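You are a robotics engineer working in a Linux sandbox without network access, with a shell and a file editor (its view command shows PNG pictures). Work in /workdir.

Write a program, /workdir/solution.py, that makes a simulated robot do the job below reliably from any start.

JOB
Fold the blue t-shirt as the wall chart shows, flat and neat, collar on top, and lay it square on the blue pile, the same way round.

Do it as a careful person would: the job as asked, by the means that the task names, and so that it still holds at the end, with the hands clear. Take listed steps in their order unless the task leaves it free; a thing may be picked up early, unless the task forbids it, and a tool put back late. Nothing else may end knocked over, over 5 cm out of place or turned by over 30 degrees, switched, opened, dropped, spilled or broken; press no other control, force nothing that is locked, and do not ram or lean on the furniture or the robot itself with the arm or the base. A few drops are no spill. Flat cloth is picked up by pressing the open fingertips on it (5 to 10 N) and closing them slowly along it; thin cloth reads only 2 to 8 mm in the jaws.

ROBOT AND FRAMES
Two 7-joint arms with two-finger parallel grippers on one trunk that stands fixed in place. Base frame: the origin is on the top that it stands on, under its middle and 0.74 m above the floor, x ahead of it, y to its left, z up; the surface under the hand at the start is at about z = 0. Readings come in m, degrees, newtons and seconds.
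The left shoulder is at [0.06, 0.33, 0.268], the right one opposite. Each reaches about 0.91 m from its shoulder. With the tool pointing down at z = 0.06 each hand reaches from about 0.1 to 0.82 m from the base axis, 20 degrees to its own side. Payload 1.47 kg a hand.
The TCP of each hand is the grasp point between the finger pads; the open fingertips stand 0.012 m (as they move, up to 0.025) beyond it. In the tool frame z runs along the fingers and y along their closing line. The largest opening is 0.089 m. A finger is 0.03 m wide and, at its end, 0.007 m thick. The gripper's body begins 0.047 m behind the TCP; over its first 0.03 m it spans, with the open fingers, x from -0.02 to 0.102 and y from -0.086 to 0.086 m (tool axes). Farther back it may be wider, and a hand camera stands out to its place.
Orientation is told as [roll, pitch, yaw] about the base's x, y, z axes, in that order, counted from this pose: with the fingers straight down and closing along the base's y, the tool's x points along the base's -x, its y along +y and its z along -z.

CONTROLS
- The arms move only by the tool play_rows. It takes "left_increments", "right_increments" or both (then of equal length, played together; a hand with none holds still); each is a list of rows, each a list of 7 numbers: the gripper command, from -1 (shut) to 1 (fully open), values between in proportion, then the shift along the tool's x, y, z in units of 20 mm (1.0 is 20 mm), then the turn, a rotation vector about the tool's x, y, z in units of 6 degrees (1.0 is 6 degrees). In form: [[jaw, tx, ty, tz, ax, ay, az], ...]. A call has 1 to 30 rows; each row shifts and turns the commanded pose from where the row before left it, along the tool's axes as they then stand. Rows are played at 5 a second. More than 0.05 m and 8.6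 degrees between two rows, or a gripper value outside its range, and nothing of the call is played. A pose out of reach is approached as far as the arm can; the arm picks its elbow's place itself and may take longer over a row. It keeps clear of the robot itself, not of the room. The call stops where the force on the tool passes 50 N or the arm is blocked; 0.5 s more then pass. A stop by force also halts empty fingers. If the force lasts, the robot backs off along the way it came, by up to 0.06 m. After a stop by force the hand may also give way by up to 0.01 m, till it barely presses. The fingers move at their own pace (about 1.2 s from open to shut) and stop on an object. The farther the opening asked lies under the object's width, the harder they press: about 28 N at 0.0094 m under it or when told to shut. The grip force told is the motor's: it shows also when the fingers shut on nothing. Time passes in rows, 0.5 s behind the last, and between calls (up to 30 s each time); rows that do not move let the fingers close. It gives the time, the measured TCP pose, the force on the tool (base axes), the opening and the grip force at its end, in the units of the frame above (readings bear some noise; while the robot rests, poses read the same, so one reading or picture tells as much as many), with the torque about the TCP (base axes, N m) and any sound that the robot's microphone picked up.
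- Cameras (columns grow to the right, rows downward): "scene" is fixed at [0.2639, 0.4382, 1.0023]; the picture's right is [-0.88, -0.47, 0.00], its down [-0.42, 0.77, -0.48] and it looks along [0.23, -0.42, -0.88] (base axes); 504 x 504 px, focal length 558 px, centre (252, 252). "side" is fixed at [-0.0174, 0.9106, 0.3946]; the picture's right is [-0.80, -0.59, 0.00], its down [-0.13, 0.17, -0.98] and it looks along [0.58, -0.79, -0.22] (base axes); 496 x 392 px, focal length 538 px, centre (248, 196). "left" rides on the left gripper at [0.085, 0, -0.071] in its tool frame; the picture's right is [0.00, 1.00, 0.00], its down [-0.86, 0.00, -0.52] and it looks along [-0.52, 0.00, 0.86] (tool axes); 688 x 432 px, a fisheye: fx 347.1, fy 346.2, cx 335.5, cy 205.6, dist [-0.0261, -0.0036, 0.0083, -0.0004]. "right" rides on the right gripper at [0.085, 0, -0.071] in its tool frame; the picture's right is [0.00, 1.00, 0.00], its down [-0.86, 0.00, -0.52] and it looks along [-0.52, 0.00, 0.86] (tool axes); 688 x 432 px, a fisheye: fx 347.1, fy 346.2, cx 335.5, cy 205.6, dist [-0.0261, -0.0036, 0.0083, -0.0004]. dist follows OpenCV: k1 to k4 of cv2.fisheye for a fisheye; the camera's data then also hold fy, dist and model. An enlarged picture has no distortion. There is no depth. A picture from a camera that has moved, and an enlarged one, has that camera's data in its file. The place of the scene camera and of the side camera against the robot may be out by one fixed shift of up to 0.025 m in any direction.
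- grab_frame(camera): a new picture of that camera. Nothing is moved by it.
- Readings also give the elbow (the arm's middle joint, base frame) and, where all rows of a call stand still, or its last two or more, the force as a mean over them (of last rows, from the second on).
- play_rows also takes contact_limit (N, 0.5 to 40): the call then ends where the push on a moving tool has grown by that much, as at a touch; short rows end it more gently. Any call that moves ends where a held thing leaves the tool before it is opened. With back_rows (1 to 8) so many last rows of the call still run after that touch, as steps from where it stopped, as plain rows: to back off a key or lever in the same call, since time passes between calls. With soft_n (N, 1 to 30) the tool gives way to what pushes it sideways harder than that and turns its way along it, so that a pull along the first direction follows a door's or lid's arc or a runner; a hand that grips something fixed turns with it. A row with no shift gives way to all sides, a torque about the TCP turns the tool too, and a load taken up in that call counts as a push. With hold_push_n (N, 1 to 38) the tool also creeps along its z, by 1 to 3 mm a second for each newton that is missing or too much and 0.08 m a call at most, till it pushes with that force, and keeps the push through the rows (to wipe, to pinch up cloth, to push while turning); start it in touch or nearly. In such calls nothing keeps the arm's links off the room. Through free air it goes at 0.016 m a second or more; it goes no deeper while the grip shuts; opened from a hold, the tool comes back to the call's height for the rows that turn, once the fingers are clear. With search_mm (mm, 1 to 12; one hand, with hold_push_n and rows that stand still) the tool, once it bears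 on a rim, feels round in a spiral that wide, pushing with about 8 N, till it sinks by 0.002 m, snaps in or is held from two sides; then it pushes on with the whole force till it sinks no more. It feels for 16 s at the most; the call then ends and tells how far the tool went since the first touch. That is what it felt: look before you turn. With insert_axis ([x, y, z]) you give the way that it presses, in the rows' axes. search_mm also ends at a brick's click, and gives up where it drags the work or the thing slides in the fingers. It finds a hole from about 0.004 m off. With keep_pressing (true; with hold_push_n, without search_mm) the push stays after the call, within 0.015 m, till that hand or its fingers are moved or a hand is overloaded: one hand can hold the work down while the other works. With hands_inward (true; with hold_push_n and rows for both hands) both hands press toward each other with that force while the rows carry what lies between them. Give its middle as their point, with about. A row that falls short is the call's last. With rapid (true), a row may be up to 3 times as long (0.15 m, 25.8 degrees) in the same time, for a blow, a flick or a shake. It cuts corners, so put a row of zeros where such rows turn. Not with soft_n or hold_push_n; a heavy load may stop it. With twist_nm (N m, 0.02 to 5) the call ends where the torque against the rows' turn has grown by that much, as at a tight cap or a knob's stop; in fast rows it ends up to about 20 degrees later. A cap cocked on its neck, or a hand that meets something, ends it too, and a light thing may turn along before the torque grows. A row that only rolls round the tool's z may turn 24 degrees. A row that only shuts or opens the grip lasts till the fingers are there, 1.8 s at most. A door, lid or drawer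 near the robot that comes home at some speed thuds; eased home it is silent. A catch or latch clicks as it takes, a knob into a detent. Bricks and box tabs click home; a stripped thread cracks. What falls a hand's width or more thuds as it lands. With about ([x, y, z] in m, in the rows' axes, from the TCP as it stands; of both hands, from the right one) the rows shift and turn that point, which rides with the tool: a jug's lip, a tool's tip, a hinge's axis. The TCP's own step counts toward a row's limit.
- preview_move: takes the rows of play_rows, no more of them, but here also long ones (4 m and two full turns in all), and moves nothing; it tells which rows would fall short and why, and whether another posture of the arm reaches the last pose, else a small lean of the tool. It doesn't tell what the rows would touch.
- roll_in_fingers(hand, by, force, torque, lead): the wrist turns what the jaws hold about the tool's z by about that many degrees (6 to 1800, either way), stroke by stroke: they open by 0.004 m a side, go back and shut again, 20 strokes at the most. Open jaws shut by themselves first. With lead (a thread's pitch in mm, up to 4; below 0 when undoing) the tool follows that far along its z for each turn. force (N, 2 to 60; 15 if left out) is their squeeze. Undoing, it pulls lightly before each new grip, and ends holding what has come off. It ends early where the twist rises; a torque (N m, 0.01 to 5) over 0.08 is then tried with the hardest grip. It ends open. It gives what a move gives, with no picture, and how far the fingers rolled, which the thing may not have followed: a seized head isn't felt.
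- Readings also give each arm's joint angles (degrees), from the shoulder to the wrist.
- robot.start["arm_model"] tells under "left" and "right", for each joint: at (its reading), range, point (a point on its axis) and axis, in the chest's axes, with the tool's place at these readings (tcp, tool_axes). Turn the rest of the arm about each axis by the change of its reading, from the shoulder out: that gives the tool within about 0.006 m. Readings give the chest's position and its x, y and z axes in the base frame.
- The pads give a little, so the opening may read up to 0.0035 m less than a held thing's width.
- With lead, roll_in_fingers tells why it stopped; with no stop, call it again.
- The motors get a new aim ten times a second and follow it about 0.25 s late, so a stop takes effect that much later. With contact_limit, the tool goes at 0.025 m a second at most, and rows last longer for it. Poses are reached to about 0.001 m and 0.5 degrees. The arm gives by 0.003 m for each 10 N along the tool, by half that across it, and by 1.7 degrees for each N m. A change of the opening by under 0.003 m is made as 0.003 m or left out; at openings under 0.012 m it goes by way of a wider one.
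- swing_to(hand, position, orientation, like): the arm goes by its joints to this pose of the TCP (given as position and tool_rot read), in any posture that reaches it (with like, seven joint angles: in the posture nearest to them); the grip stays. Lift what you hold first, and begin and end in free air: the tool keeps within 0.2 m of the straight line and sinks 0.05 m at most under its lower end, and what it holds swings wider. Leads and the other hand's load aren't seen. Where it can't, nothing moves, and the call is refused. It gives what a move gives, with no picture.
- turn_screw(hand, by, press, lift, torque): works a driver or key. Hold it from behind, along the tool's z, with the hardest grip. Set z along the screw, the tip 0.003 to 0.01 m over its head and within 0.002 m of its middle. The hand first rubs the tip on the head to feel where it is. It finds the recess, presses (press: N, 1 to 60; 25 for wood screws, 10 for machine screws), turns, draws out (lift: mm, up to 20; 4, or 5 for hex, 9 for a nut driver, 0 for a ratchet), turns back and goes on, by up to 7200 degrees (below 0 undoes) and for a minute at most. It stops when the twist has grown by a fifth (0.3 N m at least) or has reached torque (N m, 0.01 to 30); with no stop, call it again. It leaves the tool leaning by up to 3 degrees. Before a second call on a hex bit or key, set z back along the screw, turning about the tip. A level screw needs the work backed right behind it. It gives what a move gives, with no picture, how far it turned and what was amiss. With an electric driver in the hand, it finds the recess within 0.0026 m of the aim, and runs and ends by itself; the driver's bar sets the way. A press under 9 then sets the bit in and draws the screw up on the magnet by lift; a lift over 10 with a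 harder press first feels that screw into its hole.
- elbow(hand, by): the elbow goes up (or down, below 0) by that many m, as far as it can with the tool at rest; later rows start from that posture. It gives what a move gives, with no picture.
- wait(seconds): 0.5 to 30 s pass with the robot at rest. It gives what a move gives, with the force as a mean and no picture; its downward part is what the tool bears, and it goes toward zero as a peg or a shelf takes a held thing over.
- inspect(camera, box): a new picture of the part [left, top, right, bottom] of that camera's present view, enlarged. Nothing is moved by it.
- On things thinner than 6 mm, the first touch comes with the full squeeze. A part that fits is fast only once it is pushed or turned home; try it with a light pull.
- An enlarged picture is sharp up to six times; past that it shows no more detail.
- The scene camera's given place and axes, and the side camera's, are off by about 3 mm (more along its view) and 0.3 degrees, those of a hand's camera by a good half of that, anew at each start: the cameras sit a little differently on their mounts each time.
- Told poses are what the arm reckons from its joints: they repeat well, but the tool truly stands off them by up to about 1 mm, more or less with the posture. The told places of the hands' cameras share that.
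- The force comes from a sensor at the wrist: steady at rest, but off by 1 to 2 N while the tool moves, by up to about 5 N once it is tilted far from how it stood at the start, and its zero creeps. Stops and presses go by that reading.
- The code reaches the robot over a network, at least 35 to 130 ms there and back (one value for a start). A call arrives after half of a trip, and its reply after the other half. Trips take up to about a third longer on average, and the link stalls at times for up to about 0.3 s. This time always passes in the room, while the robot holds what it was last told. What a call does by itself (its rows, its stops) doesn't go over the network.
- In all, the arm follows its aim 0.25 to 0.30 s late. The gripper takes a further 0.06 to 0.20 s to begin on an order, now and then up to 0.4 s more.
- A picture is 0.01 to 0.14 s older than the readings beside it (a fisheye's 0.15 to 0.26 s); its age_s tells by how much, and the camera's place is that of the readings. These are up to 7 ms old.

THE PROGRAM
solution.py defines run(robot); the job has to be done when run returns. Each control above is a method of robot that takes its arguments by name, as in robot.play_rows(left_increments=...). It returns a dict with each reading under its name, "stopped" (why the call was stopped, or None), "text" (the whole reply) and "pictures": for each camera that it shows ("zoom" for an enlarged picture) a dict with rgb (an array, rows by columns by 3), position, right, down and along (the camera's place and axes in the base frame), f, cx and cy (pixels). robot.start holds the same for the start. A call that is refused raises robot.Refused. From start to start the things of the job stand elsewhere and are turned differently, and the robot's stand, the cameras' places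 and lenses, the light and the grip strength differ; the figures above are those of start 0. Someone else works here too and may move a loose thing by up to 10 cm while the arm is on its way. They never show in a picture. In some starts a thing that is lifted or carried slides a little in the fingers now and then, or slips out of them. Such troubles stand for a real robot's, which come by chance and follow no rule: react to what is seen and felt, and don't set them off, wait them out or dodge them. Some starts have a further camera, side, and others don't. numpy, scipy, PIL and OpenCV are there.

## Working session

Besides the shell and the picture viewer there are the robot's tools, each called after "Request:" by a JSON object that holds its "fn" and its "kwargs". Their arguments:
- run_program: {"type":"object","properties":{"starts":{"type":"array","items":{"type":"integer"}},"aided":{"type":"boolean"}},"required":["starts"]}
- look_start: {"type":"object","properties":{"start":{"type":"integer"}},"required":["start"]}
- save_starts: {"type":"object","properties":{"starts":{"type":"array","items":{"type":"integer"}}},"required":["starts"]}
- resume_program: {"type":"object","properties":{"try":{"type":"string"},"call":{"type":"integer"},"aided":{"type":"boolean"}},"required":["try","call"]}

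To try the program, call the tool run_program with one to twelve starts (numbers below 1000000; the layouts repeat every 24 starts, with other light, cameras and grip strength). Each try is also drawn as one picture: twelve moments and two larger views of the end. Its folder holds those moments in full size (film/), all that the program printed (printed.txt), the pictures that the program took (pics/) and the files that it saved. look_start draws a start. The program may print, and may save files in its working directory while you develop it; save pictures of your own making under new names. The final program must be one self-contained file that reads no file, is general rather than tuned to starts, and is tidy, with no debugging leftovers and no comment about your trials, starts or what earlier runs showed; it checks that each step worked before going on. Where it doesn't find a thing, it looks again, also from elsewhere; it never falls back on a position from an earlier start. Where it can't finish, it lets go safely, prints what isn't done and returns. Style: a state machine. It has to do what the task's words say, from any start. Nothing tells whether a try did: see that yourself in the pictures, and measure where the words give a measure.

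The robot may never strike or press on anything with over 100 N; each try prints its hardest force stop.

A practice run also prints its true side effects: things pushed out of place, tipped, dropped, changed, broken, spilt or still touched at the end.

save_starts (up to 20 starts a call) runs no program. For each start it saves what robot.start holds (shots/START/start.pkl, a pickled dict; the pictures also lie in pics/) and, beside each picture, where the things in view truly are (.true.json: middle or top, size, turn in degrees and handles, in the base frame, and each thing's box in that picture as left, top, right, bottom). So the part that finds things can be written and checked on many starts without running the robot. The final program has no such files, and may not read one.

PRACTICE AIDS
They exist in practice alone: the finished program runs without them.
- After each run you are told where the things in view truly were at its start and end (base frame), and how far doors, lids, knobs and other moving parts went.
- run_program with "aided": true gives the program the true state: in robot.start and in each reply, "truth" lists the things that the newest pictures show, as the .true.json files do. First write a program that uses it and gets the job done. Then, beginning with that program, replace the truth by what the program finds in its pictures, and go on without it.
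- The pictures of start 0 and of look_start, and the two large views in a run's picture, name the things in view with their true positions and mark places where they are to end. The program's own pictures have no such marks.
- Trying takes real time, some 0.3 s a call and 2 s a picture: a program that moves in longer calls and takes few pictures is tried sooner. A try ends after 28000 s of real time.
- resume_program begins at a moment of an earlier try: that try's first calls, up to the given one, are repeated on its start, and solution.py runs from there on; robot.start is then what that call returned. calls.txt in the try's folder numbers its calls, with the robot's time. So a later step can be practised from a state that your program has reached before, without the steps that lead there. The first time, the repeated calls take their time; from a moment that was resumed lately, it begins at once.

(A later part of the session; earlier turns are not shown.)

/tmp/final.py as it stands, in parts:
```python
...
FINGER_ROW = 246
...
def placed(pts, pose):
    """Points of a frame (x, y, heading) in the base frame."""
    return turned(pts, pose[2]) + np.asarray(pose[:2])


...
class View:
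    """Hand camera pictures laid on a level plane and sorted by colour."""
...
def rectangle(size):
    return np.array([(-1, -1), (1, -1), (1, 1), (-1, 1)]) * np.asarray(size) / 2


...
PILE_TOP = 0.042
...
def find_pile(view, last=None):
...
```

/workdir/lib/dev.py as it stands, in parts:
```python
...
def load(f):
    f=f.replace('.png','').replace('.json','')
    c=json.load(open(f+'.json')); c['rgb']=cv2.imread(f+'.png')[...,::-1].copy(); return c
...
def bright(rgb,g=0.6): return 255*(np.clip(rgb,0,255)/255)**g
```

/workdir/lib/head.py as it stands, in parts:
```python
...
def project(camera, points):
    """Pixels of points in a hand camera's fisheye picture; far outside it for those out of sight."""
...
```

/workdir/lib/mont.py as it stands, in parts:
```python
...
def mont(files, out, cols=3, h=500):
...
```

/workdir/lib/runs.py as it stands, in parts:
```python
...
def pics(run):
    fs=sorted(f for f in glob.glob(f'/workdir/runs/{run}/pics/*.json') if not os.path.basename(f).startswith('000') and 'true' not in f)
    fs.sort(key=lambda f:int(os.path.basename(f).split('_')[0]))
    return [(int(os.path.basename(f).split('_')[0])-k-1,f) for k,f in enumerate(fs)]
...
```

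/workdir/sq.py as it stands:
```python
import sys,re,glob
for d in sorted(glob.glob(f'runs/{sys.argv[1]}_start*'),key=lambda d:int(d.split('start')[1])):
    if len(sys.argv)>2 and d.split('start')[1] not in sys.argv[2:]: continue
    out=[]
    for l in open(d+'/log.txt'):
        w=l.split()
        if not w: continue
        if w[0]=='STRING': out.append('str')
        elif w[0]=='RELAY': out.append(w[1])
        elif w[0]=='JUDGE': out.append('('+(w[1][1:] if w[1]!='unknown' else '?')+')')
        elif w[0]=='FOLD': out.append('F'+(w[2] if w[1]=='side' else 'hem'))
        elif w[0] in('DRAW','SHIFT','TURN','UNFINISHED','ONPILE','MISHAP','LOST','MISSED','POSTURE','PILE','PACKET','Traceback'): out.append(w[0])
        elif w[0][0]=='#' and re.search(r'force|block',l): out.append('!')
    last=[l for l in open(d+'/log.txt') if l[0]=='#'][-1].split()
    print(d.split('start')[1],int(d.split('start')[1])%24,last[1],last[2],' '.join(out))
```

```bash
cd /workdir; export OMP_NUM_THREADS=1; cat t27.py; python3 t27.py 020; python3 t27.py 021
```

```text
from lib.runs import *
for d in sorted(glob.glob(f'runs/{sys.argv[1]}_start*')):
    L=open(d+'/log.txt').read().split('\n')
    for l in L:
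        if l.startswith('PACKET'): pk=nums(l)
        if l.startswith('TURN'): tn=nums(l)
        if l.startswith('END'):
            T=ast.literal_eval(l[4:]); s=[t for t in T if t['name']=='blue t-shirt'][0]; P=[t for t in T if t['name']!='blue t-shirt']
            pile=np.r_[P[0]['centre'][:2],P[0]['yaw']+90] if P else tn[1]
            C=local(np.array(s['corners'])[:,:2],pile); C=C[np.lexsort((C[:,1],C[:,0]>0))]
            print(d[-2:],'est',(local(tn[1][:2],pile)*1000).round(),round(wrap(tn[1][2]-pile[2]),1),'size',pk[2],'corners',*(C*1000).round().astype(int).tolist(),'neck',(local(s['neck'][:2],pile)*1000).round(),'mid',(local(s['centre'][:2],pile)*1000).round(),'top',s['top_z'])
72 est [-4.  2.] 0.1 size [0.215 0.179] corners [-113, -83] [-121, 87] [82, -79] [66, 96] neck [84. 10.] mid [-25.   3.] top 0.079
74 est [0. 0.] 0.0 size [0.211 0.177] corners [-112, -89] [-111, 84] [74, -106] [84, 90] neck [ 86. -11.] mid [-19.  -1.] top 0.078
75 est [-2.  0.] -0.5 size [0.214 0.181] corners [-116, -84] [-112, 86] [95, -81] [83, 86] neck [103.  -9.] mid [-20.   2.] top 0.079
78 est [-2. -0.] 0.1 size [0.225 0.178] corners [-121, -85] [-122, 87] [61, -95] [71, 105] neck [77. -1.] mid [-26.   1.] top 0.078
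81 est [-3.  4.] 0.0 size [0.208 0.186] corners [-109, -82] [-106, 96] [83, -88] [84, 88] neck [91. -2.] mid [-20.   4.] top 0.081
85 est [-0.  2.] 0.5 size [0.213 0.177] corners [-113, -87] [-115, 84] [83, -85] [75, 93] neck [86. -7.] mid [-21.   1.] top 0.081
91 est [-3.  0.] 0.2 size [0.221 0.184] corners [-127, -90] [-127, 82] [51, -97] [65, 96] neck [ 72. -10.] mid [-36.  -6.] top 0.083
94 est [-2. -2.] -0.5 size [0.211 0.182] corners [-112, -89] [-112, 82] [90, -93] [73, 107] neck [93.  1.] mid [-15.  -0.] top 0.078
00 est [0. 2.] 0.1 size [0.213 0.184] corners [-116, -88] [-119, 87] [76, -80] [68, 96] neck [78. 19.] mid [-27.   2.] top 0.077
04 est [0. 0.] 0.0 size [0.219 0.182] corners [-105, -87] [-99, 84] [86, -100] [95, 82] neck [103. -14.] mid [-10.  -7.] top 0.076
07 est [ 0. -2.] -0.5 size [0.218 0.175] corners [-111, -86] [-99, 74] [85, -108] [77, 85] neck [ 94. -31.] mid [-14. -13.] top 0.08
11 est [-2.  1.] 0.3 size [0.216 0.182] corners [-110, -96] [-118, 76] [93, -85] [74, 82] neck [ 87. -17.] mid [-23.  -9.] top 0.084
12 est [-2.  1.] -0.4 size [0.211 0.189] corners [-116, -97] [-107, 82] [78, -109] [77, 85] neck [ 95. -36.] mid [-20. -12.] top 0.077
13 est [-4.  0.] 0.2 size [0.215 0.184] corners [-117, -76] [-109, 85] [87, -84] [57, 104] neck [ 89. -16.] mid [-22.  -0.] top 0.08
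16 est [1. 4.] 0.5 size [0.217 0.188] corners [-104, -89] [-103, 91] [85, -95] [88, 99] neck [96. -9.] mid [-12.   1.] top 0.074
17 est [-3.  1.] 0.7 size [0.212 0.178] corners [-104, -94] [-106, 80] [84, -86] [87, 82] neck [89. -1.] mid [-17.  -3.] top 0.082
36 est [-6.  4.] 0.5 size [0.226 0.174] corners [-111, -84] [-109, 86] [80, -65] [85, 82] neck [75. 11.] mid [-25.   6.] top 0.084
```

Request:
{"fn": "run_program", "kwargs": {"starts": [1000,1001,1002,1003,1004,1005,1006,1007,1008,1009,1010,1011], "aided": false}}

```text
start 1000: the program ran to its end; ended at 686 s after 357 calls; force stops 0; side effects: none; picture: runs/022_start1000/film.png
truly, at the start (base frame, m): blue t-shirt middle [0.215, 0.015, 0.022], its own corners (two of the hem, then the upper outer ends) [[0.192, 0.036, 0.001], [0.191, 0.006, 0.002], [0.268, -0.008, 0.001], [0.137, -0.026, 0.006]], the middle of its top edge [0.271, 0.074, 0.012], 24% lying open; folded blue t-shirt middle [0.489, -0.086, 0.031], turned -72.0 degrees; folded blue t-shirt middle [0.492, -0.077, 0.01], turned -74.0 degrees
truly, at the end (base frame, m): blue t-shirt middle [0.472, -0.095, 0.058], its own corners (two of the hem, then the upper outer ends) [[0.53, -0.038, 0.044], [0.56, -0.122, 0.054], [0.522, -0.134, 0.063], [0.523, -0.088, 0.064]], the middle of its top edge [0.585, -0.068, 0.043], 27% lying open; folded blue t-shirt middle [0.489, -0.086, 0.031], turned -72.0 degrees
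truly, parts that move: teal mailer right inner wall turns from 90 (shut) to 0 (open) degrees: 0 at the start, 0 to 0 on the way, 0 at the end; teal mailer right lid wing turns from 90 (shut) to 0 (open) degrees: 0 at the start, 0 to 0 on the way, 0 at the end; teal mailer right back ear turns from 90 (shut) to 0 (open) degrees: 0 at the start, 0 to 0 on the way, 0 at the end; teal mailer right wall top turns from 90 (shut) to 0 (open) degrees: 0 at the start, 0 to 0 on the way, 0 at the end; teal mailer right outer wall turns from 90 (shut) to 0 (open) degrees: -0 at the start, -0 to -0 on the way, -0 at the end; teal mailer tuck flap turns from 90 (shut) to 0 (open) degrees: -0 at the start, -0 to -0 on the way, -0 at the end; teal mailer lid turns from 90 (shut) to 0 (open) degrees: -0 at the start, -0 to -0 on the way, -0 at the end

start 1001: the program ran to its end; ended at 357 s after 171 calls; force stops 0; side effects: none; picture: runs/022_start1001/film.png
truly, at the start (base frame, m): blue t-shirt middle [0.374, 0.101, 0.022], its own corners (two of the hem, then the upper outer ends) [[0.38, 0.132, 0.001], [0.354, 0.117, 0.002], [0.383, 0.044, 0.001], [0.298, 0.146, 0.006]], the middle of its top edge [0.453, 0.085, 0.012], 24% lying open; folded blue t-shirt middle [0.436, -0.186, 0.031], turned -99.0 degrees; folded blue t-shirt middle [0.446, -0.188, 0.01], turned -102.0 degrees; star paperweight middle [0.205, 0.421, 0.008], turned -82.0 degrees; heart paperweight middle [0.113, 0.421, 0.008], turned -100.0 degrees
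truly, at the end (base frame, m): blue t-shirt middle [0.424, -0.187, 0.054], its own corners (two of the hem, then the upper outer ends) [[0.538, -0.136, 0.051], [0.52, -0.249, 0.05], [0.444, -0.214, 0.055], [0.488, -0.163, 0.051]], the middle of its top edge [0.528, -0.213, 0.046], 27% lying open; folded blue t-shirt middle [0.436, -0.186, 0.031], turned -99.0 degrees; folded blue t-shirt middle [0.446, -0.188, 0.01], turned -102.0 degrees; small hour marker middle [0.303, -0.421, 0.012], turned -90.0 degrees; large hour marker middle [0.258, -0.421, 0.012], turned -90.0 degrees; small hour marker middle [0.213, -0.421, 0.012], turned -90.0 degrees; star paperweight middle [0.205, 0.421, 0.008], turned -82.0 degrees
truly, parts that move: teal mailer right lid wing turns from 90 (shut) to 0 (open) degrees: 0 at the start, 0 to 0 on the way, 0 at the end; teal mailer right back ear turns from 90 (shut) to 0 (open) degrees: 0 at the start, 0 to 0 on the way, 0 at the end; teal mailer tuck flap turns from 90 (shut) to 0 (open) degrees: -0 at the start, -0 to -0 on the way, -0 at the end; teal mailer lid turns from 90 (shut) to 0 (open) degrees: -0 at the start, -0 to -0 on the way, -0 at the end; teal mailer right inner wall turns from 90 (shut) to 0 (open) degrees: 0 at the start, 0 to 0 on the way, 0 at the end; teal mailer right wall top turns from 90 (shut) to 0 (open) degrees: 0 at the start, 0 to 0 on the way, 0 at the end; teal mailer right outer wall turns from 90 (shut) to 0 (open) degrees: -0 at the start, -0 to -0 on the way, -0 at the end; teal mailer back wall turns from 90 (shut) to 0 (open) degrees: -0 at the start, -0 to -0 on the way, -0 at the end

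start 1002: the program ran to its end; ended at 419 s after 208 calls; force stops 0; side effects: none; picture: runs/022_start1002/film.png
truly, at the start (base frame, m): blue t-shirt middle [0.477, 0.055, 0.022], its own corners (two of the hem, then the upper outer ends) [[0.468, 0.085, 0.001], [0.452, 0.06, 0.002], [0.509, 0.007, 0.001], [0.388, 0.062, 0.006]], the middle of its top edge [0.555, 0.075, 0.012], 25% lying open; star paperweight middle [0.255, 0.421, 0.008], turned -82.0 degrees; folded blue t-shirt middle [0.273, -0.269, 0.031], turned -84.0 degrees; heart paperweight middle [0.163, 0.421, 0.008], turned -100.0 degrees; folded blue t-shirt middle [0.285, -0.26, 0.01], turned -87.0 degrees
truly, at the end (base frame, m): blue t-shirt middle [0.257, -0.274, 0.055], its own corners (two of the hem, then the upper outer ends) [[0.351, -0.216, 0.052], [0.348, -0.334, 0.043], [0.287, -0.216, 0.053], [0.297, -0.295, 0.06]], the middle of its top edge [0.369, -0.282, 0.043], 27% lying open; folded blue t-shirt middle [0.273, -0.269, 0.031], turned -84.0 degrees; folded blue t-shirt middle [0.285, -0.26, 0.01], turned -87.0 degrees; large hour marker middle [0.308, -0.422, 0.012], turned -90.0 degrees; small hour marker middle [0.263, -0.422, 0.012], turned -90.0 degrees; small hour marker middle [0.353, -0.422, 0.012], turned -90.0 degrees; star paperweight middle [0.255, 0.421, 0.008], turned -82.0 degrees; heart paperweight middle [0.163, 0.421, 0.008], turned -100.0 degrees
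truly, parts that move: teal mailer right lid wing turns from 90 (shut) to 0 (open) degrees: 0 at the start, 0 to 0 on the way, 0 at the end; teal mailer right back ear turns from 90 (shut) to 0 (open) degrees: 0 at the start, 0 to 0 on the way, 0 at the end; teal mailer right inner wall turns from 90 (shut) to 0 (open) degrees: 0 at the start, 0 to 0 on the way, 0 at the end; teal mailer right wall top turns from 90 (shut) to 0 (open) degrees: 0 at the start, 0 to 0 on the way, 0 at the end; teal mailer right outer wall turns from 90 (shut) to 0 (open) degrees: -0 at the start, -0 to -0 on the way, -0 at the end; teal mailer tuck flap turns from 90 (shut) to 0 (open) degrees: -0 at the start, -0 to -0 on the way, -0 at the end; teal mailer lid turns from 90 (shut) to 0 (open) degrees: -0 at the start, -0 to -0 on the way, -0 at the end; teal mailer back wall turns from 90 (shut) to 0 (open) degrees: -0 at the start, -0 to -0 on the way, -0 at the end

start 1003: the program ran to its end; ended at 400 s after 193 calls; force stops 0; side effects: none; picture: runs/022_start1003/film.png
truly, at the start (base frame, m): blue t-shirt middle [0.448, 0.094, 0.022], its own corners (two of the hem, then the upper outer ends) [[0.442, 0.125, 0.001], [0.423, 0.102, 0.002], [0.476, 0.044, 0.001], [0.36, 0.109, 0.006]], the middle of its top edge [0.527, 0.108, 0.012], 25% lying open; folded blue t-shirt middle [0.253, -0.094, 0.031], turned -84.0 degrees; folded blue t-shirt middle [0.265, -0.086, 0.01], turned -87.0 degrees; star paperweight middle [0.255, 0.471, 0.008], turned -82.0 degrees; heart paperweight middle [0.163, 0.471, 0.008], turned -100.0 degrees; small hour marker middle [0.353, -0.371, 0.012], turned -90.0 degrees; large hour marker middle [0.308, -0.371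, 0.012], turned -90.0 degrees; minute hand middle [0.446, -0.376, 0.004], turned -82.0 degrees; small hour marker middle [0.263, -0.371, 0.012], turned -90.0 degrees; teal mailer right lid wing middle [0.312, 0.682, 0.002], turned to 0.0 degrees (shut 90.0, open 0.0)
truly, at the end (base frame, m): blue t-shirt middle [0.235, -0.097, 0.056], its own corners (two of the hem, then the upper outer ends) [[0.339, -0.037, 0.048], [0.34, -0.116, 0.049], [0.259, -0.126, 0.063], [0.273, -0.116, 0.061]], the middle of its top edge [0.338, -0.083, 0.049], 25% lying open; folded blue t-shirt middle [0.253, -0.094, 0.031], turned -84.0 degrees; large hour marker middle [0.308, -0.371, 0.012], turned -90.0 degrees; small hour marker middle [0.263, -0.371, 0.012], turned -90.0 degrees; small hour marker middle [0.353, -0.371, 0.012], turned -90.0 degrees; folded blue t-shirt middle [0.265, -0.086, 0.01], turned -87.0 degrees; small hour marker middle [0.308, -0.416, 0.012], turned -90.0 degrees; large hour marker middle [0.263, -0.416, 0.012], turned -90.0 degrees; small hour marker middle [0.353, -0.416, 0.012], turned -90.0 degrees; minute hand middle [0.446, -0.376, 0.004], turned -82.0 degrees; marker holder middle [0.308, -0.439, 0.004], turned -90.0 degrees
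truly, parts that move: teal mailer right lid wing turns from 90 (shut) to 0 (open) degrees: 0 at the start, 0 to 0 on the way, 0 at the end; teal mailer right back ear turns from 90 (shut) to 0 (open) degrees: 0 at the start, 0 to 0 on the way, 0 at the end; teal mailer tuck flap turns from 90 (shut) to 0 (open) degrees: -0 at the start, -0 to -0 on the way, -0 at the end; teal mailer lid turns from 90 (shut) to 0 (open) degrees: -0 at the start, -0 to -0 on the way, -0 at the end; teal mailer right inner wall turns from 90 (shut) to 0 (open) degrees: 0 at the start, 0 to 0 on the way, 0 at the end; teal mailer right wall top turns from 90 (shut) to 0 (open) degrees: 0 at the start, 0 to 0 on the way, 0 at the end; teal mailer right outer wall turns from 90 (shut) to 0 (open) degrees: -0 at the start, -0 to -0 on the way, -0 at the end; teal mailer back wall turns from 90 (shut) to 0 (open) degrees: -0 at the start, -0 to -0 on the way, -0 at the end

start 1004: the program ran to its end; ended at 390 s after 187 calls; force stops 0; side effects: none; picture: runs/022_start1004/film.png
truly, at the start (base frame, m): blue t-shirt middle [0.418, 0.215, 0.022], its own corners (two of the hem, then the upper outer ends) [[0.421, 0.247, 0.001], [0.397, 0.23, 0.002], [0.43, 0.159, 0.001], [0.339, 0.256, 0.006]], the middle of its top edge [0.498, 0.204, 0.012], 24% lying open; folded blue t-shirt middle [0.393, -0.13, 0.031], turned -59.0 degrees; folded blue t-shirt middle [0.398, -0.125, 0.01], turned -61.0 degrees; star paperweight middle [0.255, 0.521, 0.008], turned -82.0 degrees; heart paperweight middle [0.163, 0.521, 0.008], turned -100.0 degrees
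truly, at the end (base frame, m): blue t-shirt middle [0.381, -0.13, 0.055], its own corners (two of the hem, then the upper outer ends) [[0.442, -0.045, 0.046], [0.491, -0.125, 0.048], [0.422, -0.129, 0.06], [0.406, -0.113, 0.05]], the middle of its top edge [0.476, -0.078, 0.043], 27% lying open; folded blue t-shirt middle [0.393, -0.13, 0.031], turned -59.0 degrees; large hour marker middle [0.308, -0.321, 0.012], turned -90.0 degrees; small hour marker middle [0.263, -0.321, 0.012], turned -90.0 degrees; small hour marker middle [0.353, -0.321, 0.012], turned -90.0 degrees; small hour marker middle [0.308, -0.366, 0.012], turned -90.0 degrees; large hour marker middle [0.263, -0.366, 0.012], turned -90.0 degrees; small hour marker middle [0.353, -0.366, 0.012], turned -90.0 degrees; folded blue t-shirt middle [0.398, -0.125, 0.01], turned -61.0 degrees; marker holder middle [0.308, -0.389, 0.004], turned -90.0 degrees; small hour marker middle [0.308, -0.411, 0.012], turned -90.0 degrees; small hour marker middle [0.263, -0.411, 0.012], turned -90.0 degrees; large hour marker middle [0.353, -0.411, 0.012], turned -90.0 degrees; minute hand middle [0.446, -0.326, 0.004], turned -82.0 degrees; large hour marker middle [0.308, -0.456, 0.012], turned -90.0 degrees; hour hand middle [0.437, -0.392, 0.004], turned -82.0 degrees
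truly, parts that move: teal mailer right lid wing turns from 90 (shut) to 0 (open) degrees: 0 at the start, 0 to 0 on the way, 0 at the end; teal mailer right back ear turns from 90 (shut) to 0 (open) degrees: 0 at the start, 0 to 0 on the way, 0 at the end; teal mailer tuck flap turns from 90 (shut) to 0 (open) degrees: -0 at the start, -0 to -0 on the way, -0 at the end; teal mailer right inner wall turns from 90 (shut) to 0 (open) degrees: 0 at the start, 0 to 0 on the way, 0 at the end; teal mailer lid turns from 90 (shut) to 0 (open) degrees: -0 at the start, -0 to -0 on the way, -0 at the end; teal mailer right wall top turns from 90 (shut) to 0 (open) degrees: 0 at the start, 0 to 0 on the way, 0 at the end; teal mailer right outer wall turns from 90 (shut) to 0 (open) degrees: -0 at the start, -0 to -0 on the way, -0 at the end; teal mailer back wall turns from 90 (shut) to 0 (open) degrees: -0 at the start, -0 to -0 on the way, -0 at the end

start 1005: the program ran to its end; ended at 466 s after 234 calls; force stops 0; side effects: none; picture: runs/022_start1005/film.png
truly, at the start (base frame, m): blue t-shirt middle [0.393, 0.111, 0.022], its own corners (two of the hem, then the upper outer ends) [[0.393, 0.143, 0.001], [0.371, 0.123, 0.002], [0.412, 0.057, 0.001], [0.31, 0.142, 0.006]], the middle of its top edge [0.474, 0.11, 0.012], 24% lying open; folded blue t-shirt middle [0.289, -0.093, 0.031], turned -105.0 degrees; folded blue t-shirt middle [0.299, -0.093, 0.01], turned -107.0 degrees; star paperweight middle [0.205, 0.471, 0.008], turned -82.0 degrees; heart paperweight middle [0.113, 0.471, 0.008], turned -100.0 degrees; teal mailer right lid wing middle [0.263, 0.682, 0.002], turned to 0.0 degrees (shut 90.0, open 0.0)
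truly, at the end (base frame, m): blue t-shirt middle [0.272, -0.085, 0.054], its own corners (two of the hem, then the upper outer ends) [[0.389, -0.058, 0.045], [0.366, -0.163, 0.052], [0.297, -0.043, 0.057], [0.273, -0.147, 0.051]], the middle of its top edge [0.381, -0.108, 0.053], 27% lying open; folded blue t-shirt middle [0.289, -0.093, 0.031], turned -105.0 degrees; small hour marker middle [0.303, -0.372, 0.012], turned -90.0 degrees; large hour marker middle [0.258, -0.372, 0.012], turned -90.0 degrees; folded blue t-shirt middle [0.299, -0.093, 0.01], turned -107.0 degrees; small hour marker middle [0.213, -0.372, 0.012], turned -90.0 degrees; small hour marker middle [0.303, -0.417, 0.012], turned -90.0 degrees; small hour marker middle [0.258, -0.417, 0.012], turned -90.0 degrees; minute hand middle [0.396, -0.376, 0.004], turned -82.0 degrees; large hour marker middle [0.213, -0.417, 0.012], turned -90.0 degrees; marker holder middle [0.258, -0.439, 0.004], turned -90.0 degrees
truly, parts that move: teal mailer right lid wing turns from 90 (shut) to 0 (open) degrees: 0 at the start, 0 to 0 on the way, 0 at the end; teal mailer tuck flap turns from 90 (shut) to 0 (open) degrees: -0 at the start, -0 to -0 on the way, -0 at the end; teal mailer right back ear turns from 90 (shut) to 0 (open) degrees: 0 at the start, 0 to 0 on the way, 0 at the end; teal mailer lid turns from 90 (shut) to 0 (open) degrees: -0 at the start, -0 to -0 on the way, -0 at the end; teal mailer right inner wall turns from 90 (shut) to 0 (open) degrees: 0 at the start, 0 to 0 on the way, 0 at the end; teal mailer right wall top turns from 90 (shut) to 0 (open) degrees: 0 at the start, 0 to 0 on the way, 0 at the end; teal mailer back wall turns from 90 (shut) to 0 (open) degrees: -0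 at the start, -0 to -0 on the way, -0 at the end; teal mailer right outer wall turns from 90 (shut) to 0 (open) degrees: -0 at the start, -0 to -0 on the way, -0 at the end

start 1006: the program ran to its end; ended at 370 s after 183 calls; force stops 0; side effects: none; picture: runs/022_start1006/film.png
truly, at the start (base frame, m): blue t-shirt middle [0.35, 0.035, 0.022], its own corners (two of the hem, then the upper outer ends) [[0.346, 0.066, 0.001], [0.326, 0.044, 0.002], [0.375, -0.017, 0.001], [0.263, 0.055, 0.006]], the middle of its top edge [0.43, 0.044, 0.012], 24% lying open; folded blue t-shirt middle [0.371, -0.184, 0.031], turned -87.0 degrees; folded blue t-shirt middle [0.382, -0.179, 0.01], turned -90.0 degrees; star paperweight middle [0.155, 0.421, 0.008], turned -82.0 degrees; heart paperweight middle [0.063, 0.421, 0.008], turned -100.0 degrees; teal mailer right lid wing middle [0.212, 0.632, 0.002], turned to 0.0 degrees (shut 90.0, open 0.0)
truly, at the end (base frame, m): blue t-shirt middle [0.361, -0.192, 0.056], its own corners (two of the hem, then the upper outer ends) [[0.455, -0.111, 0.051], [0.435, -0.231, 0.064], [0.421, -0.197, 0.069], [0.394, -0.229, 0.064]], the middle of its top edge [0.465, -0.187, 0.043], 27% lying open; folded blue t-shirt middle [0.371, -0.185, 0.031], turned -88.0 degrees; folded blue t-shirt middle [0.382, -0.179, 0.01], turned -90.0 degrees; small hour marker middle [0.253, -0.421, 0.012], turned -90.0 degrees; large hour marker middle [0.208, -0.421, 0.012], turned -90.0 degrees; minute hand middle [0.346, -0.426, 0.004], turned -82.0 degrees
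truly, parts that move: teal mailer right lid wing turns from 90 (shut) to 0 (open) degrees: 0 at the start, 0 to 0 on the way, 0 at the end; teal mailer right back ear turns from 90 (shut) to 0 (open) degrees: 0 at the start, 0 to 0 on the way, 0 at the end; teal mailer tuck flap turns from 90 (shut) to 0 (open) degrees: -0 at the start, -0 to -0 on the way, -0 at the end; teal mailer lid turns from 90 (shut) to 0 (open) degrees: -0 at the start, -0 to -0 on the way, -0 at the end; teal mailer right inner wall turns from 90 (shut) to 0 (open) degrees: 0 at the start, 0 to 0 on the way, 0 at the end; teal mailer right wall top turns from 90 (shut) to 0 (open) degrees: 0 at the start, 0 to 0 on the way, 0 at the end; teal mailer right outer wall turns from 90 (shut) to 0 (open) degrees: -0 at the start, -0 to -0 on the way, -0 at the end; teal mailer back wall turns from 90 (shut) to 0 (open) degrees: -0 at the start, -0 to -0 on the way, -0 at the end

start 1007: the program ran to its end; ended at 489 s after 262 calls; force stops 1, the hardest at 50 N; side effects: none; picture: runs/022_start1007/film.png
truly, at the start (base frame, m): blue t-shirt middle [0.318, 0.134, 0.022], its own corners (two of the hem, then the upper outer ends) [[0.324, 0.165, 0.001], [0.298, 0.151, 0.002], [0.324, 0.077, 0.001], [0.243, 0.181, 0.006]], the middle of its top edge [0.396, 0.116, 0.012], 25% lying open; folded blue t-shirt middle [0.314, -0.238, 0.031], turned -112.0 degrees; folded blue t-shirt middle [0.324, -0.234, 0.01], turned -115.0 degrees; star paperweight middle [0.155, 0.421, 0.008], turned -82.0 degrees
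truly, at the end (base frame, m): blue t-shirt middle [0.304, -0.243, 0.056], its own corners (two of the hem, then the upper outer ends) [[0.405, -0.201, 0.043], [0.362, -0.353, 0.044], [0.303, -0.305, 0.056], [0.36, -0.255, 0.073]], the middle of its top edge [0.409, -0.291, 0.043], 29% lying open; folded blue t-shirt middle [0.314, -0.238, 0.031], turned -112.0 degrees; folded blue t-shirt middle [0.324, -0.234, 0.01], turned -115.0 degrees; small hour marker middle [0.253, -0.421, 0.012], turned -90.0 degrees; large hour marker middle [0.208, -0.421, 0.012], turned -90.0 degrees; minute hand middle [0.346, -0.426, 0.004], turned -82.0 degrees
truly, parts that move: teal mailer right inner wall turns from 90 (shut) to 0 (open) degrees: 0 at the start, 0 to 0 on the way, 0 at the end; teal mailer right lid wing turns from 90 (shut) to 0 (open) degrees: 0 at the start, 0 to 0 on the way, 0 at the end; teal mailer right back ear turns from 90 (shut) to 0 (open) degrees: 0 at the start, 0 to 0 on the way, 0 at the end; teal mailer tuck flap turns from 90 (shut) to 0 (open) degrees: -0 at the start, -0 to -0 on the way, -0 at the end; teal mailer lid turns from 90 (shut) to 0 (open) degrees: -0 at the start, -0 to -0 on the way, -0 at the end; teal mailer right wall top turns from 90 (shut) to 0 (open) degrees: 0 at the start, 0 to 0 on the way, 0 at the end; teal mailer right outer wall turns from 90 (shut) to 0 (open) degrees: -0 at the start, -0 to -0 on the way, -0 at the end; teal mailer back wall turns from 90 (shut) to 0 (open) degrees: -0 at the start, -0 to -0 on the way, -0 at the end

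start 1008: the program ran to its end; ended at 469 s after 226 calls; force stops 0; side effects: none; picture: runs/022_start1008/film.png
truly, at the start (base frame, m): blue t-shirt middle [0.367, 0.143, 0.022], its own corners (two of the hem, then the upper outer ends) [[0.368, 0.174, 0.001], [0.345, 0.155, 0.002], [0.385, 0.088, 0.001], [0.284, 0.175, 0.006]], the middle of its top edge [0.448, 0.139, 0.012], 25% lying open; folded blue t-shirt middle [0.416, -0.092, 0.031], turned -121.0 degrees; folded blue t-shirt middle [0.424, -0.089, 0.01], turned -124.0 degrees; star paperweight middle [0.205, 0.521, 0.008], turned -82.0 degrees; teal mailer right lid wing middle [0.262, 0.732, 0.002], turned to 0.0 degrees (shut 90.0, open 0.0); heart paperweight middle [0.113, 0.521, 0.008], turned -100.0 degrees; mailer leaflet middle [0.556, 0.846, 0.133], turned -90.0 degrees; teal mailer right back ear middle [0.164, 0.723, 0.002], turned to 0.0 degrees (shut 90.0, open 0.0)
truly, at the end (base frame, m): blue t-shirt middle [0.4, -0.09, 0.056], its own corners (two of the hem, then the upper outer ends) [[0.476, -0.102, 0.057], [0.455, -0.189, 0.046], [0.463, -0.063, 0.065], [0.423, -0.094, 0.056]], the middle of its top edge [0.494, -0.147, 0.043], 26% lying open; small hour marker middle [0.303, -0.321, 0.012], turned -90.0 degrees; large hour marker middle [0.258, -0.321, 0.012], turned -90.0 degrees; small hour marker middle [0.213, -0.321, 0.012], turned -90.0 degrees; small hour marker middle [0.303, -0.366, 0.012], turned -90.0 degrees; small hour marker middle [0.258, -0.366, 0.012], turned -90.0 degrees; folded blue t-shirt middle [0.416, -0.092, 0.031], turned -121.0 degrees; minute hand middle [0.396, -0.326, 0.004], turned -82.0 degrees; large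 hour marker middle [0.213, -0.366, 0.012], turned -90.0 degrees; large hour marker middle [0.303, -0.411, 0.012], turned -90.0 degrees; marker holder middle [0.258, -0.389, 0.004], turned -90.0 degrees; small hour marker middle [0.258, -0.411, 0.012], turned -90.0 degrees; hour hand middle [0.387, -0.392, 0.004], turned -82.0 degrees; small hour marker middle [0.213, -0.411, 0.012], turned -90.0 degrees; folded blue t-shirt middle [0.424, -0.089, 0.01], turned -124.0 degrees; small hour marker middle [0.303, -0.456, 0.012], turned -90.0 degrees
truly, parts that move: teal mailer right lid wing turns from 90 (shut) to 0 (open) degrees: 0 at the start, 0 to 0 on the way, 0 at the end; teal mailer right back ear turns from 90 (shut) to 0 (open) degrees: 0 at the start, 0 to 0 on the way, 0 at the end; teal mailer tuck flap turns from 90 (shut) to 0 (open) degrees: -0 at the start, -0 to -0 on the way, -0 at the end; teal mailer lid turns from 90 (shut) to 0 (open) degrees: -0 at the start, -0 to -0 on the way, -0 at the end; teal mailer right inner wall turns from 90 (shut) to 0 (open) degrees: 0 at the start, 0 to 0 on the way, 0 at the end; teal mailer right wall top turns from 90 (shut) to 0 (open) degrees: 0 at the start, 0 to 0 on the way, 0 at the end; teal mailer right outer wall turns from 90 (shut) to 0 (open) degrees: -0 at the start, -0 to -0 on the way, -0 at the end; teal mailer back wall turns from 90 (shut) to 0 (open) degrees: -0 at the start, -0 to -0 on the way, -0 at the end

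start 1009: the program ran to its end; ended at 601 s after 303 calls; force stops 0; side effects: none; picture: runs/022_start1009/film.png
truly, at the start (base frame, m): blue t-shirt middle [0.223, 0.091, 0.022], its own corners (two of the hem, then the upper outer ends) [[0.204, 0.115, 0.001], [0.198, 0.086, 0.002], [0.272, 0.059, 0.001], [0.139, 0.063, 0.006]], the middle of its top edge [0.288, 0.14, 0.012], 25% lying open; folded blue t-shirt middle [0.488, -0.092, 0.031], turned -21.0 degrees; folded blue t-shirt middle [0.488, -0.082, 0.01], turned -23.0 degrees; minute hand middle [0.616, -0.269, 0.004], turned -37.0 degrees; small hour marker middle [0.548, -0.331, 0.012], turned -45.0 degrees; large hour marker middle [0.516, -0.363, 0.012], turned -45.0 degrees; small hour marker middle [0.579, -0.363, 0.012], turned -45.0 degrees; hour hand middle [0.657, -0.322, 0.004], turned -37.0 degrees; small hour marker middle [0.484, -0.395, 0.012], turned -45.0 degrees; small hour marker middle [0.548, -0.395, 0.012], turned -45.0 degrees; large hour marker middle [0.611, -0.395, 0.012], turned -45.0 degrees; marker holder middle [0.564, -0.411, 0.004], turned -45.0 degrees; large hour marker middle [0.516, -0.427, 0.012], turned -45.0 degrees; small hour marker middle [0.579, -0.427, 0.012], turned -45.0 degrees; dial nut middle [0.694, -0.379, 0.005], turned -45.0 degrees; small hour marker middle [0.643, -0.427, 0.012], turned -45.0 degrees
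truly, at the end (base frame, m): blue t-shirt middle [0.485, -0.1, 0.055], its own corners (two of the hem, then the upper outer ends) [[0.45, 0.017, 0.045], [0.564, -0.036, 0.045], [0.485, -0.048, 0.069], [0.533, -0.084, 0.05]], the middle of its top edge [0.516, 0.008, 0.043], 29% lying open; folded blue t-shirt middle [0.488, -0.092, 0.031], turned -21.0 degrees
truly, parts that move: teal mailer right lid wing turns from 90 (shut) to 0 (open) degrees: 0 at the start, 0 to 0 on the way, 0 at the end; teal mailer right inner wall turns from 90 (shut) to 0 (open) degrees: 0 at the start, 0 to 0 on the way, 0 at the end; teal mailer right back ear turns from 90 (shut) to 0 (open) degrees: 0 at the start, 0 to 0 on the way, 0 at the end; teal mailer right wall top turns from 90 (shut) to 0 (open) degrees: 0 at the start, 0 to 0 on the way, 0 at the end; teal mailer right outer wall turns from 90 (shut) to 0 (open) degrees: -0 at the start, -0 to -0 on the way, -0 at the end; teal mailer tuck flap turns from 90 (shut) to 0 (open) degrees: -0 at the start, -0 to -0 on the way, -0 at the end; teal mailer lid turns from 90 (shut) to 0 (open) degrees: -0 at the start, -0 to -0 on the way, -0 at the end

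start 1010: the program ran to its end; ended at 754 s after 388 calls; force stops 21, the hardest at 50 N; side effects: none; picture: runs/022_start1010/film.png
truly, at the start (base frame, m): blue t-shirt middle [0.26, 0.074, 0.022], its own corners (two of the hem, then the upper outer ends) [[0.231, 0.085, 0.001], [0.241, 0.057, 0.002], [0.318, 0.072, 0.001], [0.202, 0.007, 0.006]], the middle of its top edge [0.29, 0.149, 0.012], 25% lying open; folded blue t-shirt middle [0.538, -0.122, 0.031], turned -57.0 degrees; folded blue t-shirt middle [0.546, -0.116, 0.01], turned -59.0 degrees
truly, at the end (base frame, m): blue t-shirt middle [0.304, 0.13, 0.021], its own corners (two of the hem, then the upper outer ends) [[0.224, 0.044, 0.004], [0.195, 0.036, 0.006], [0.303, 0.108, 0.023], [0.289, 0.236, 0.015]], the middle of its top edge [0.384, 0.159, 0.017], 35% lying open
Not done: the shirt does not lie neatly folded on the pile after many attempts

start 1011: the program ran to its end; ended at 576 s after 291 calls; force stops 0; side effects: none; picture: runs/022_start1011/film.png
truly, at the start (base frame, m): blue t-shirt middle [0.43, 0.158, 0.022], its own corners (two of the hem, then the upper outer ends) [[0.42, 0.188, 0.001], [0.405, 0.162, 0.002], [0.466, 0.112, 0.001], [0.342, 0.159, 0.006]], the middle of its top edge [0.507, 0.183, 0.012], 24% lying open; folded blue t-shirt middle [0.306, -0.183, 0.031], turned -61.0 degrees; folded blue t-shirt middle [0.312, -0.178, 0.01], turned -64.0 degrees; star paperweight middle [0.255, 0.421, 0.008], turned -82.0 degrees; heart paperweight middle [0.163, 0.421, 0.008], turned -100.0 degrees
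truly, at the end (base frame, m): blue t-shirt middle [0.294, -0.193, 0.055], its own corners (two of the hem, then the upper outer ends) [[0.353, -0.089, 0.045], [0.416, -0.199, 0.047], [0.305, -0.151, 0.052], [0.341, -0.221, 0.059]], the middle of its top edge [0.392, -0.151, 0.045], 28% lying open; folded blue t-shirt middle [0.306, -0.183, 0.031], turned -61.0 degrees; folded blue t-shirt middle [0.312, -0.178, 0.01], turned -64.0 degrees; large hour marker middle [0.308, -0.422, 0.012], turned -90.0 degrees; small hour marker middle [0.263, -0.422, 0.012], turned -90.0 degrees; small hour marker middle [0.353, -0.422, 0.012], turned -90.0 degrees; star paperweight middle [0.255, 0.421, 0.008], turned -82.0 degrees; heart paperweight middle [0.163, 0.421, 0.008], turned -100.0 degrees
truly, parts that move: teal mailer right lid wing turns from 90 (shut) to 0 (open) degrees: 0 at the start, 0 to 0 on the way, 0 at the end; teal mailer right back ear turns from 90 (shut) to 0 (open) degrees: 0 at the start, 0 to 0 on the way, 0 at the end; teal mailer tuck flap turns from 90 (shut) to 0 (open) degrees: -0 at the start, -0 to -0 on the way, -0 at the end; teal mailer lid turns from 90 (shut) to 0 (open) degrees: -0 at the start, -0 to -0 on the way, -0 at the end; teal mailer right inner wall turns from 90 (shut) to 0 (open) degrees: 0 at the start, 0 to 0 on the way, 0 at the end; teal mailer right wall top turns from 90 (shut) to 0 (open) degrees: 0 at the start, 0 to 0 on the way, 0 at the end; teal mailer right outer wall turns from 90 (shut) to 0 (open) degrees: -0 at the start, -0 to -0 on the way, -0 at the end; teal mailer back wall turns from 90 (shut) to 0 (open) degrees: -0 at the start, -0 to -0 on the way, -0 at the end
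```

```bash
cd /workdir; export OMP_NUM_THREADS=1; python3 sq.py 022 2>&1 | cut -c1-700; grep -r "ONPILE\|^PACKET" runs/022* --include=log.txt | cut -c10-200; cat z.py
```

```text
1000 16 [4506s t=685.8] (?) str (?) str (?) spread (?) str (?) str (?) str (?) spread (.4) str (?) str (?) str (?) spread (.48) top (.56) hem* (.62) hem* (.79) F1 DRAW F-1 Fhem PACKET TURN ONPILE
1001 17 [2101s t=357.4] (?) str (?) str (?) spread (.56) top (.61) hem* (.78) F1 F-1 Fhem PACKET TURN ONPILE
1002 18 [2669s t=418.7] (?) str (?) str (?) str (?) spread (.55) top (.6) side* (.77) side* (.79) F-1 F1 Fhem PACKET TURN ONPILE
1003 19 [2151s t=400.4] (?) str (?) str (.33) top (.39) side* (.69) hem* (.74) F1 DRAW F-1 Fhem PACKET TURN ONPILE
1004 20 [2211s t=390.3] (?) str LOST (?) str (?) spread (.36) side* (.74) hem* (.77) F1 DRAW F-1 Fhem PACKET TURN ONPILE
1005 21 [2851s t=465.7] (?) str (?) str (?) str MISSED (?) spread (.44) top (.6) side* (.62) side* (.83) F1 DRAW F-1 Fhem PACKET TURN ONPILE
1006 22 [2277s t=369.5] (?) str MISSED (?) str (?) spread MISSED (.34) side* (.83) F-1 DRAW F1 Fhem PACKET TURN ONPILE
1007 23 [3316s t=488.8] (?) str MISSED (?) str (?) spread (.26) side* (.31) top (.58) hem* (.66) F-1 F1 ! MISHAP LOST DRAW F1 Fhem MISSED PACKET DRAW PACKET TURN MISSED ONPILE
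1008 0 [2738s t=469.3] (?) str (?) spread (?) str (.25) top (.5) top (.6) side* (.93) side* (.93) F1 DRAW F-1 Fhem PACKET TURN ONPILE
1009 1 [4332s t=600.8] (?) str (?) str (?) str (?) spread (.34) top MISSED MISHAP (.34) top ! LOST (?) str (?) spread (.38) side (.44) top (.62) hem* (.68) F1 DRAW F-1 Fhem PACKET TURN ONPILE
1010 2 [5001s t=754.2] (?) str ! MISHAP LOST (?) str ! MISHAP LOST (?) str ! MISHAP (?) str ! MISHAP LOST (?) str ! MISHAP LOST (?) str ! MISHAP (?) str ! MISHAP (?) str MISSED MISSED MISHAP LOST (?) str ! MISHAP (?) str ! MISHAP (?) str ! MISHAP (?) str ! MISHAP (?) str ! MISHAP LOST (?) str ! MISHAP (?) str ! MISHAP (?) str ! MISHAP (?) str ! MISHAP (?) str ! MISHAP (?) str ! MISHAP (?) str ! MISHAP (?) str ! MISHAP (?) str (?) str ! MISHAP UNFINISHED
1011 3 [3788s t=575.7] (?) str MISSED MISSED MISHAP LOST (?) str LOST (?) str (?) str MISSED (?) spread (.43) top (.58) side* (.68) hem (.73) side (.76) top (.62) hem* (.82) F1 DRAW F-1 Fhem PACKET TURN ONPILE
start1000/log.txt:PACKET [   0.259    0.023 -144.559] at [0.238 0.003] [0.206 0.178] out 0.002 fill 0.962
start1000/log.txt:ONPILE [array([ 0.003, -0.002, -3.893])] [-0.113 -0.093] [0.106 0.09 ]
start1001/log.txt:PACKET [  0.324   0.129 182.287] at [ 0.244 -0.012] [0.214 0.182] out 0.002 fill 0.975
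start1001/log.txt:ONPILE [array([-0.001, -0.014, -1.443])] [-0.11  -0.094] [0.108 0.097]
start1002/log.txt:PACKET [  0.359   0.136 173.943] at [ 0.249 -0.009] [0.216 0.183] out 0.006 fill 0.95
start1002/log.txt:ONPILE [array([-0.003, -0.014, -3.662])] [-0.115 -0.099] [0.106 0.091]
start1003/log.txt:PACKET [  0.383   0.133 181.242] at [ 0.242 -0.009] [0.223 0.183] out 0.004 fill 0.949
start1003/log.txt:ONPILE [array([-0.006,  0.001, -7.959])] [-0.114 -0.086] [0.106 0.091]
start1004/log.txt:PACKET [  0.412   0.135 177.335] at [ 0.234 -0.002] [0.213 0.179] out 0.005 fill 0.974
start1004/log.txt:ONPILE [array([ 0.006,  0.005, -4.479])] [-0.106 -0.085] [0.104 0.103]
start1005/log.txt:PACKET [  0.276   0.13  165.953] at [0.25  0.005] [0.214 0.187] out 0.003 fill 0.955
start1005/log.txt:ONPILE [array([-0.008,  0.006,  1.977])] [-0.113 -0.087] [0.104 0.105]
start1006/log.txt:PACKET [   0.311    0.133 -179.998] at [0.239 0.005] [0.212 0.188] out 0.002 fill 0.958
start1006/log.txt:ONPILE [array([ 0.007, -0.011,  0.832])] [-0.11  -0.095] [0.106 0.099]
start1007/log.txt:PACKET [   0.269    0.161 -165.966] at [ 0.251 -0.007] [0.215 0.176] out 0.002 fill 0.927
start1007/log.txt:PACKET [  0.308   0.151 191.334] at [ 0.235 -0.001] [0.216 0.18 ] out 0.002 fill 0.941
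start1007/log.txt:ONPILE [array([ 0.01 , -0.012,  1.05 ])] [-0.107 -0.113] [0.118 0.092]
start1008/log.txt:PACKET [   0.332    0.161 -172.994] at [0.237 0.005] [0.213 0.18 ] out 0.002 fill 0.948
start1008/log.txt:ONPILE [array([ 0.001, -0.004, -2.839])] [-0.113 -0.097] [0.104 0.086]
start1009/log.txt:PACKET [   0.291    0.032 -128.833] at [ 0.235 -0.003] [0.209 0.188] out 0.001 fill 0.946
start1009/log.txt:ONPILE [array([0.009, 0.001, 2.172])] [-0.109 -0.095] [0.115 0.103]
start1011/log.txt:PACKET [  0.381   0.098 180.   ] at [ 0.248 -0.01 ] [0.218 0.186] out 0.002 fill 0.954
start1011/log.txt:ONPILE [array([-0.005, -0.009, -1.712])] [-0.112 -0.102] [0.104 0.103]
from lib.runs import *
# z.py RUN out s:i ...  close-ups at native resolution
ims=[]; S=float(os.environ.get('S',0.3)); Z=float(os.environ.get('Z',0.005)); N=int(os.environ.get('N',480))
for a in sys.argv[3:]:
    w=a.split(':'); run=f'{sys.argv[1]}_start{w[0]}'; E=events(run); e=E[int(w[1])]; T=e['T']
    onp=e['lines'][0][0]=='E'
    c=e['pile'][:2] if onp else (T[0][:,:2].mean(0)+T[1][:2]*0.4)/1.4; th=e['pile'][2] if onp else 0; z=0.055 if onp else Z
    g=np.moveaxis(np.mgrid[S:-S:N*1j,S:-S:N*1j],0,-1); P=np.dstack([placed(g,[*c,th]),np.full((N,N),z)])
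    im=np.zeros((N,N,3),np.float32); best=np.zeros((N,N))
    for f in e['pair']:
        cam=load(f); uv=project(cam,P).astype(np.float32); room=np.minimum(uv[...,1]-2,FINGER_ROW-uv[...,1])
        t=cv2.remap(cam['rgb'],uv[...,0],uv[...,1],cv2.INTER_CUBIC); im[room>best]=t[room>best]; best=np.maximum(best,room)
    o=np.ascontiguousarray(np.clip(bright(im,0.55)*1.25,0,255).astype(np.uint8)[...,::-1])
    px=lambda p:tuple(np.rint((S-local(p[:2],[*c,th]))/(2*S)*N).astype(int)[::-1].tolist())
    if T:
        for p,col in zip([*T[0],T[1]],[(0,0,255)]*2+[(0,255,0)]*2+[(0,255,255)]): cv2.circle(o,px(p),2,col,-1)
    if onp: cv2.polylines(o,[np.array([px(p) for p in placed(rectangle([.229,.189]),e['pile'])])],True,(255,255,255),1)
    cv2.putText(o,f'{a} top {T[3] if T else ""}',(3,14),0,0.5,(0,0,255),1); ims.append(o)
mont(ims,f'v/{sys.argv[2]}.png',int(os.environ.get('C',4)),N)
```

```bash
cd /workdir; export OMP_NUM_THREADS=1; cat lib/runs.py; cat > e.py <<'EOF'
from lib.runs import *
# e.py RUN out : the last two pictures of each try, laid on the pile's top
ims=[]; S=0.16; N=330
for d in sorted(glob.glob(f'runs/{sys.argv[1]}_start*')):
    run=d[5:]; P=pics(run)
    if 'Not done' in open(d+'/printed.txt').read(): continue
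    pile=find_pile(View([load(f) for c,f in P[-4:-2]],PILE_TOP-.002))
    g=np.moveaxis(np.mgrid[S:-S:N*1j,S:-S:N*1j],0,-1); Q=np.dstack([placed(g,pile),np.full((N,N),.055)])
    im=np.zeros((N,N,3),np.float32); best=np.zeros((N,N))
    for c,f in P[-2:]:
        cam=load(f); uv=project(cam,Q).astype(np.float32); room=np.minimum(uv[...,1]-2,FINGER_ROW-uv[...,1])
        t=cv2.remap(cam['rgb'],uv[...,0],uv[...,1],cv2.INTER_CUBIC); im[room>best]=t[room>best]; best=np.maximum(best,room)
    o=np.ascontiguousarray(np.clip(bright(im,0.55)*1.25,0,255).astype(np.uint8)[...,::-1])
    cv2.polylines(o,[np.rint((S-rectangle([.229,.189]))/(2*S)*N).astype(np.int32)[:,::-1].copy()],True,(255,255,255),1)
    cv2.putText(o,run[9:],(3,14),0,0.5,(0,0,255),1); ims.append(o)
mont(ims,f'v/{sys.argv[2]}.png',4,N)
EOF
python3 e.py 022 end022
```

```text
from lib.dev import *
def pics(run):
    fs=sorted(f for f in glob.glob(f'/workdir/runs/{run}/pics/*.json') if not os.path.basename(f).startswith('000') and 'true' not in f)
    fs.sort(key=lambda f:int(os.path.basename(f).split('_')[0]))
    return [(int(os.path.basename(f).split('_')[0])-k-1,f) for k,f in enumerate(fs)]
def nums(l): return [np.array(x.replace(',',' ').split(),float) for x in re.findall(r'\[([-\d\. ,e]*)\]',l)]
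def events(run):
    P=pics(run); out=[]; n=0; k=0
    for l in open(f'/workdir/runs/{run}/log.txt'):
        if l[0]=='#': n=int(l.split()[0][1:]); k+=l.split()[3].endswith('/pictures')
        if l.startswith(('LOOK','END')):
            m=re.search(r'(\[\[.*\]\]) (\[.*\]) (\S+) (\S+)',l) if l[0]=='L' else None
            T=(np.array(ast.literal_eval(m[1])),np.array(ast.literal_eval(m[2])),float(m[3]),float(m[4])) if m else None
            if l[0]=='E':
                t=[t for t in ast.literal_eval(l[4:]) if t['name']=='blue t-shirt']
                if t: t=t[0]; T=(np.array(t['own_corners']),np.array(t['neck']),t['lies_open'],t['top_z'])
            out.append(dict(n=n,pair=[f for c,f in P[k-2:k]],T=T,lines=[l],calls=[],pile=nums(l)[0] if l[0]=='L' else out[-1]['pile']))
        elif out: out[-1]['calls' if l[0]=='#' else 'lines'].append(l); 
    return out
def tile(run,i,e,k=0.8,box=(0.05,0.78,-0.3,0.55)):
    v=View([load(f) for f in e['pair']]); T=e['T']
    marks=[(T[0][0],(0,0,255)),(T[0][1],(0,0,255)),(T[0][2],(0,255,0)),(T[0][3],(0,255,0)),(T[1],(0,255,255))] if T else []
    marks=[(p[:2],c) for p,c in marks]; a=[]; sc=''
    for l in e['lines']:
        w=l.split()
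        if w[0]=='JUDGE': sc=w[1][:4]
        if w[0] in('RELAY','FOLD'): a.append(' '.join(w[1:2]) if w[0]=='RELAY' else 'F'+w[1])
        elif w[0] in('STRING','DRAW','TURN','SHIFT','LOST','MISSED','MISHAP'): a.append(w[0][:4])
    for l in e['calls']:
        if '/take' in l or ' take ' in l:
            for m in re.finditer(r'\| [lr] \[([^\]]*)\] \[[^\]]*\] F\[[^\]]*\] w([\d\.]+)',l):
                p=np.array(m[1].split(),float)
                if float(m[2])<20 and p[2]<0.08: marks.append((p[:2],(255,255,255)))
    return show(bright(v.rgb),box=box,k=k,marks=marks,text=f'{run[9:]} i{i} #{e["n"]} {sc}\n'+' '.join(a))
```

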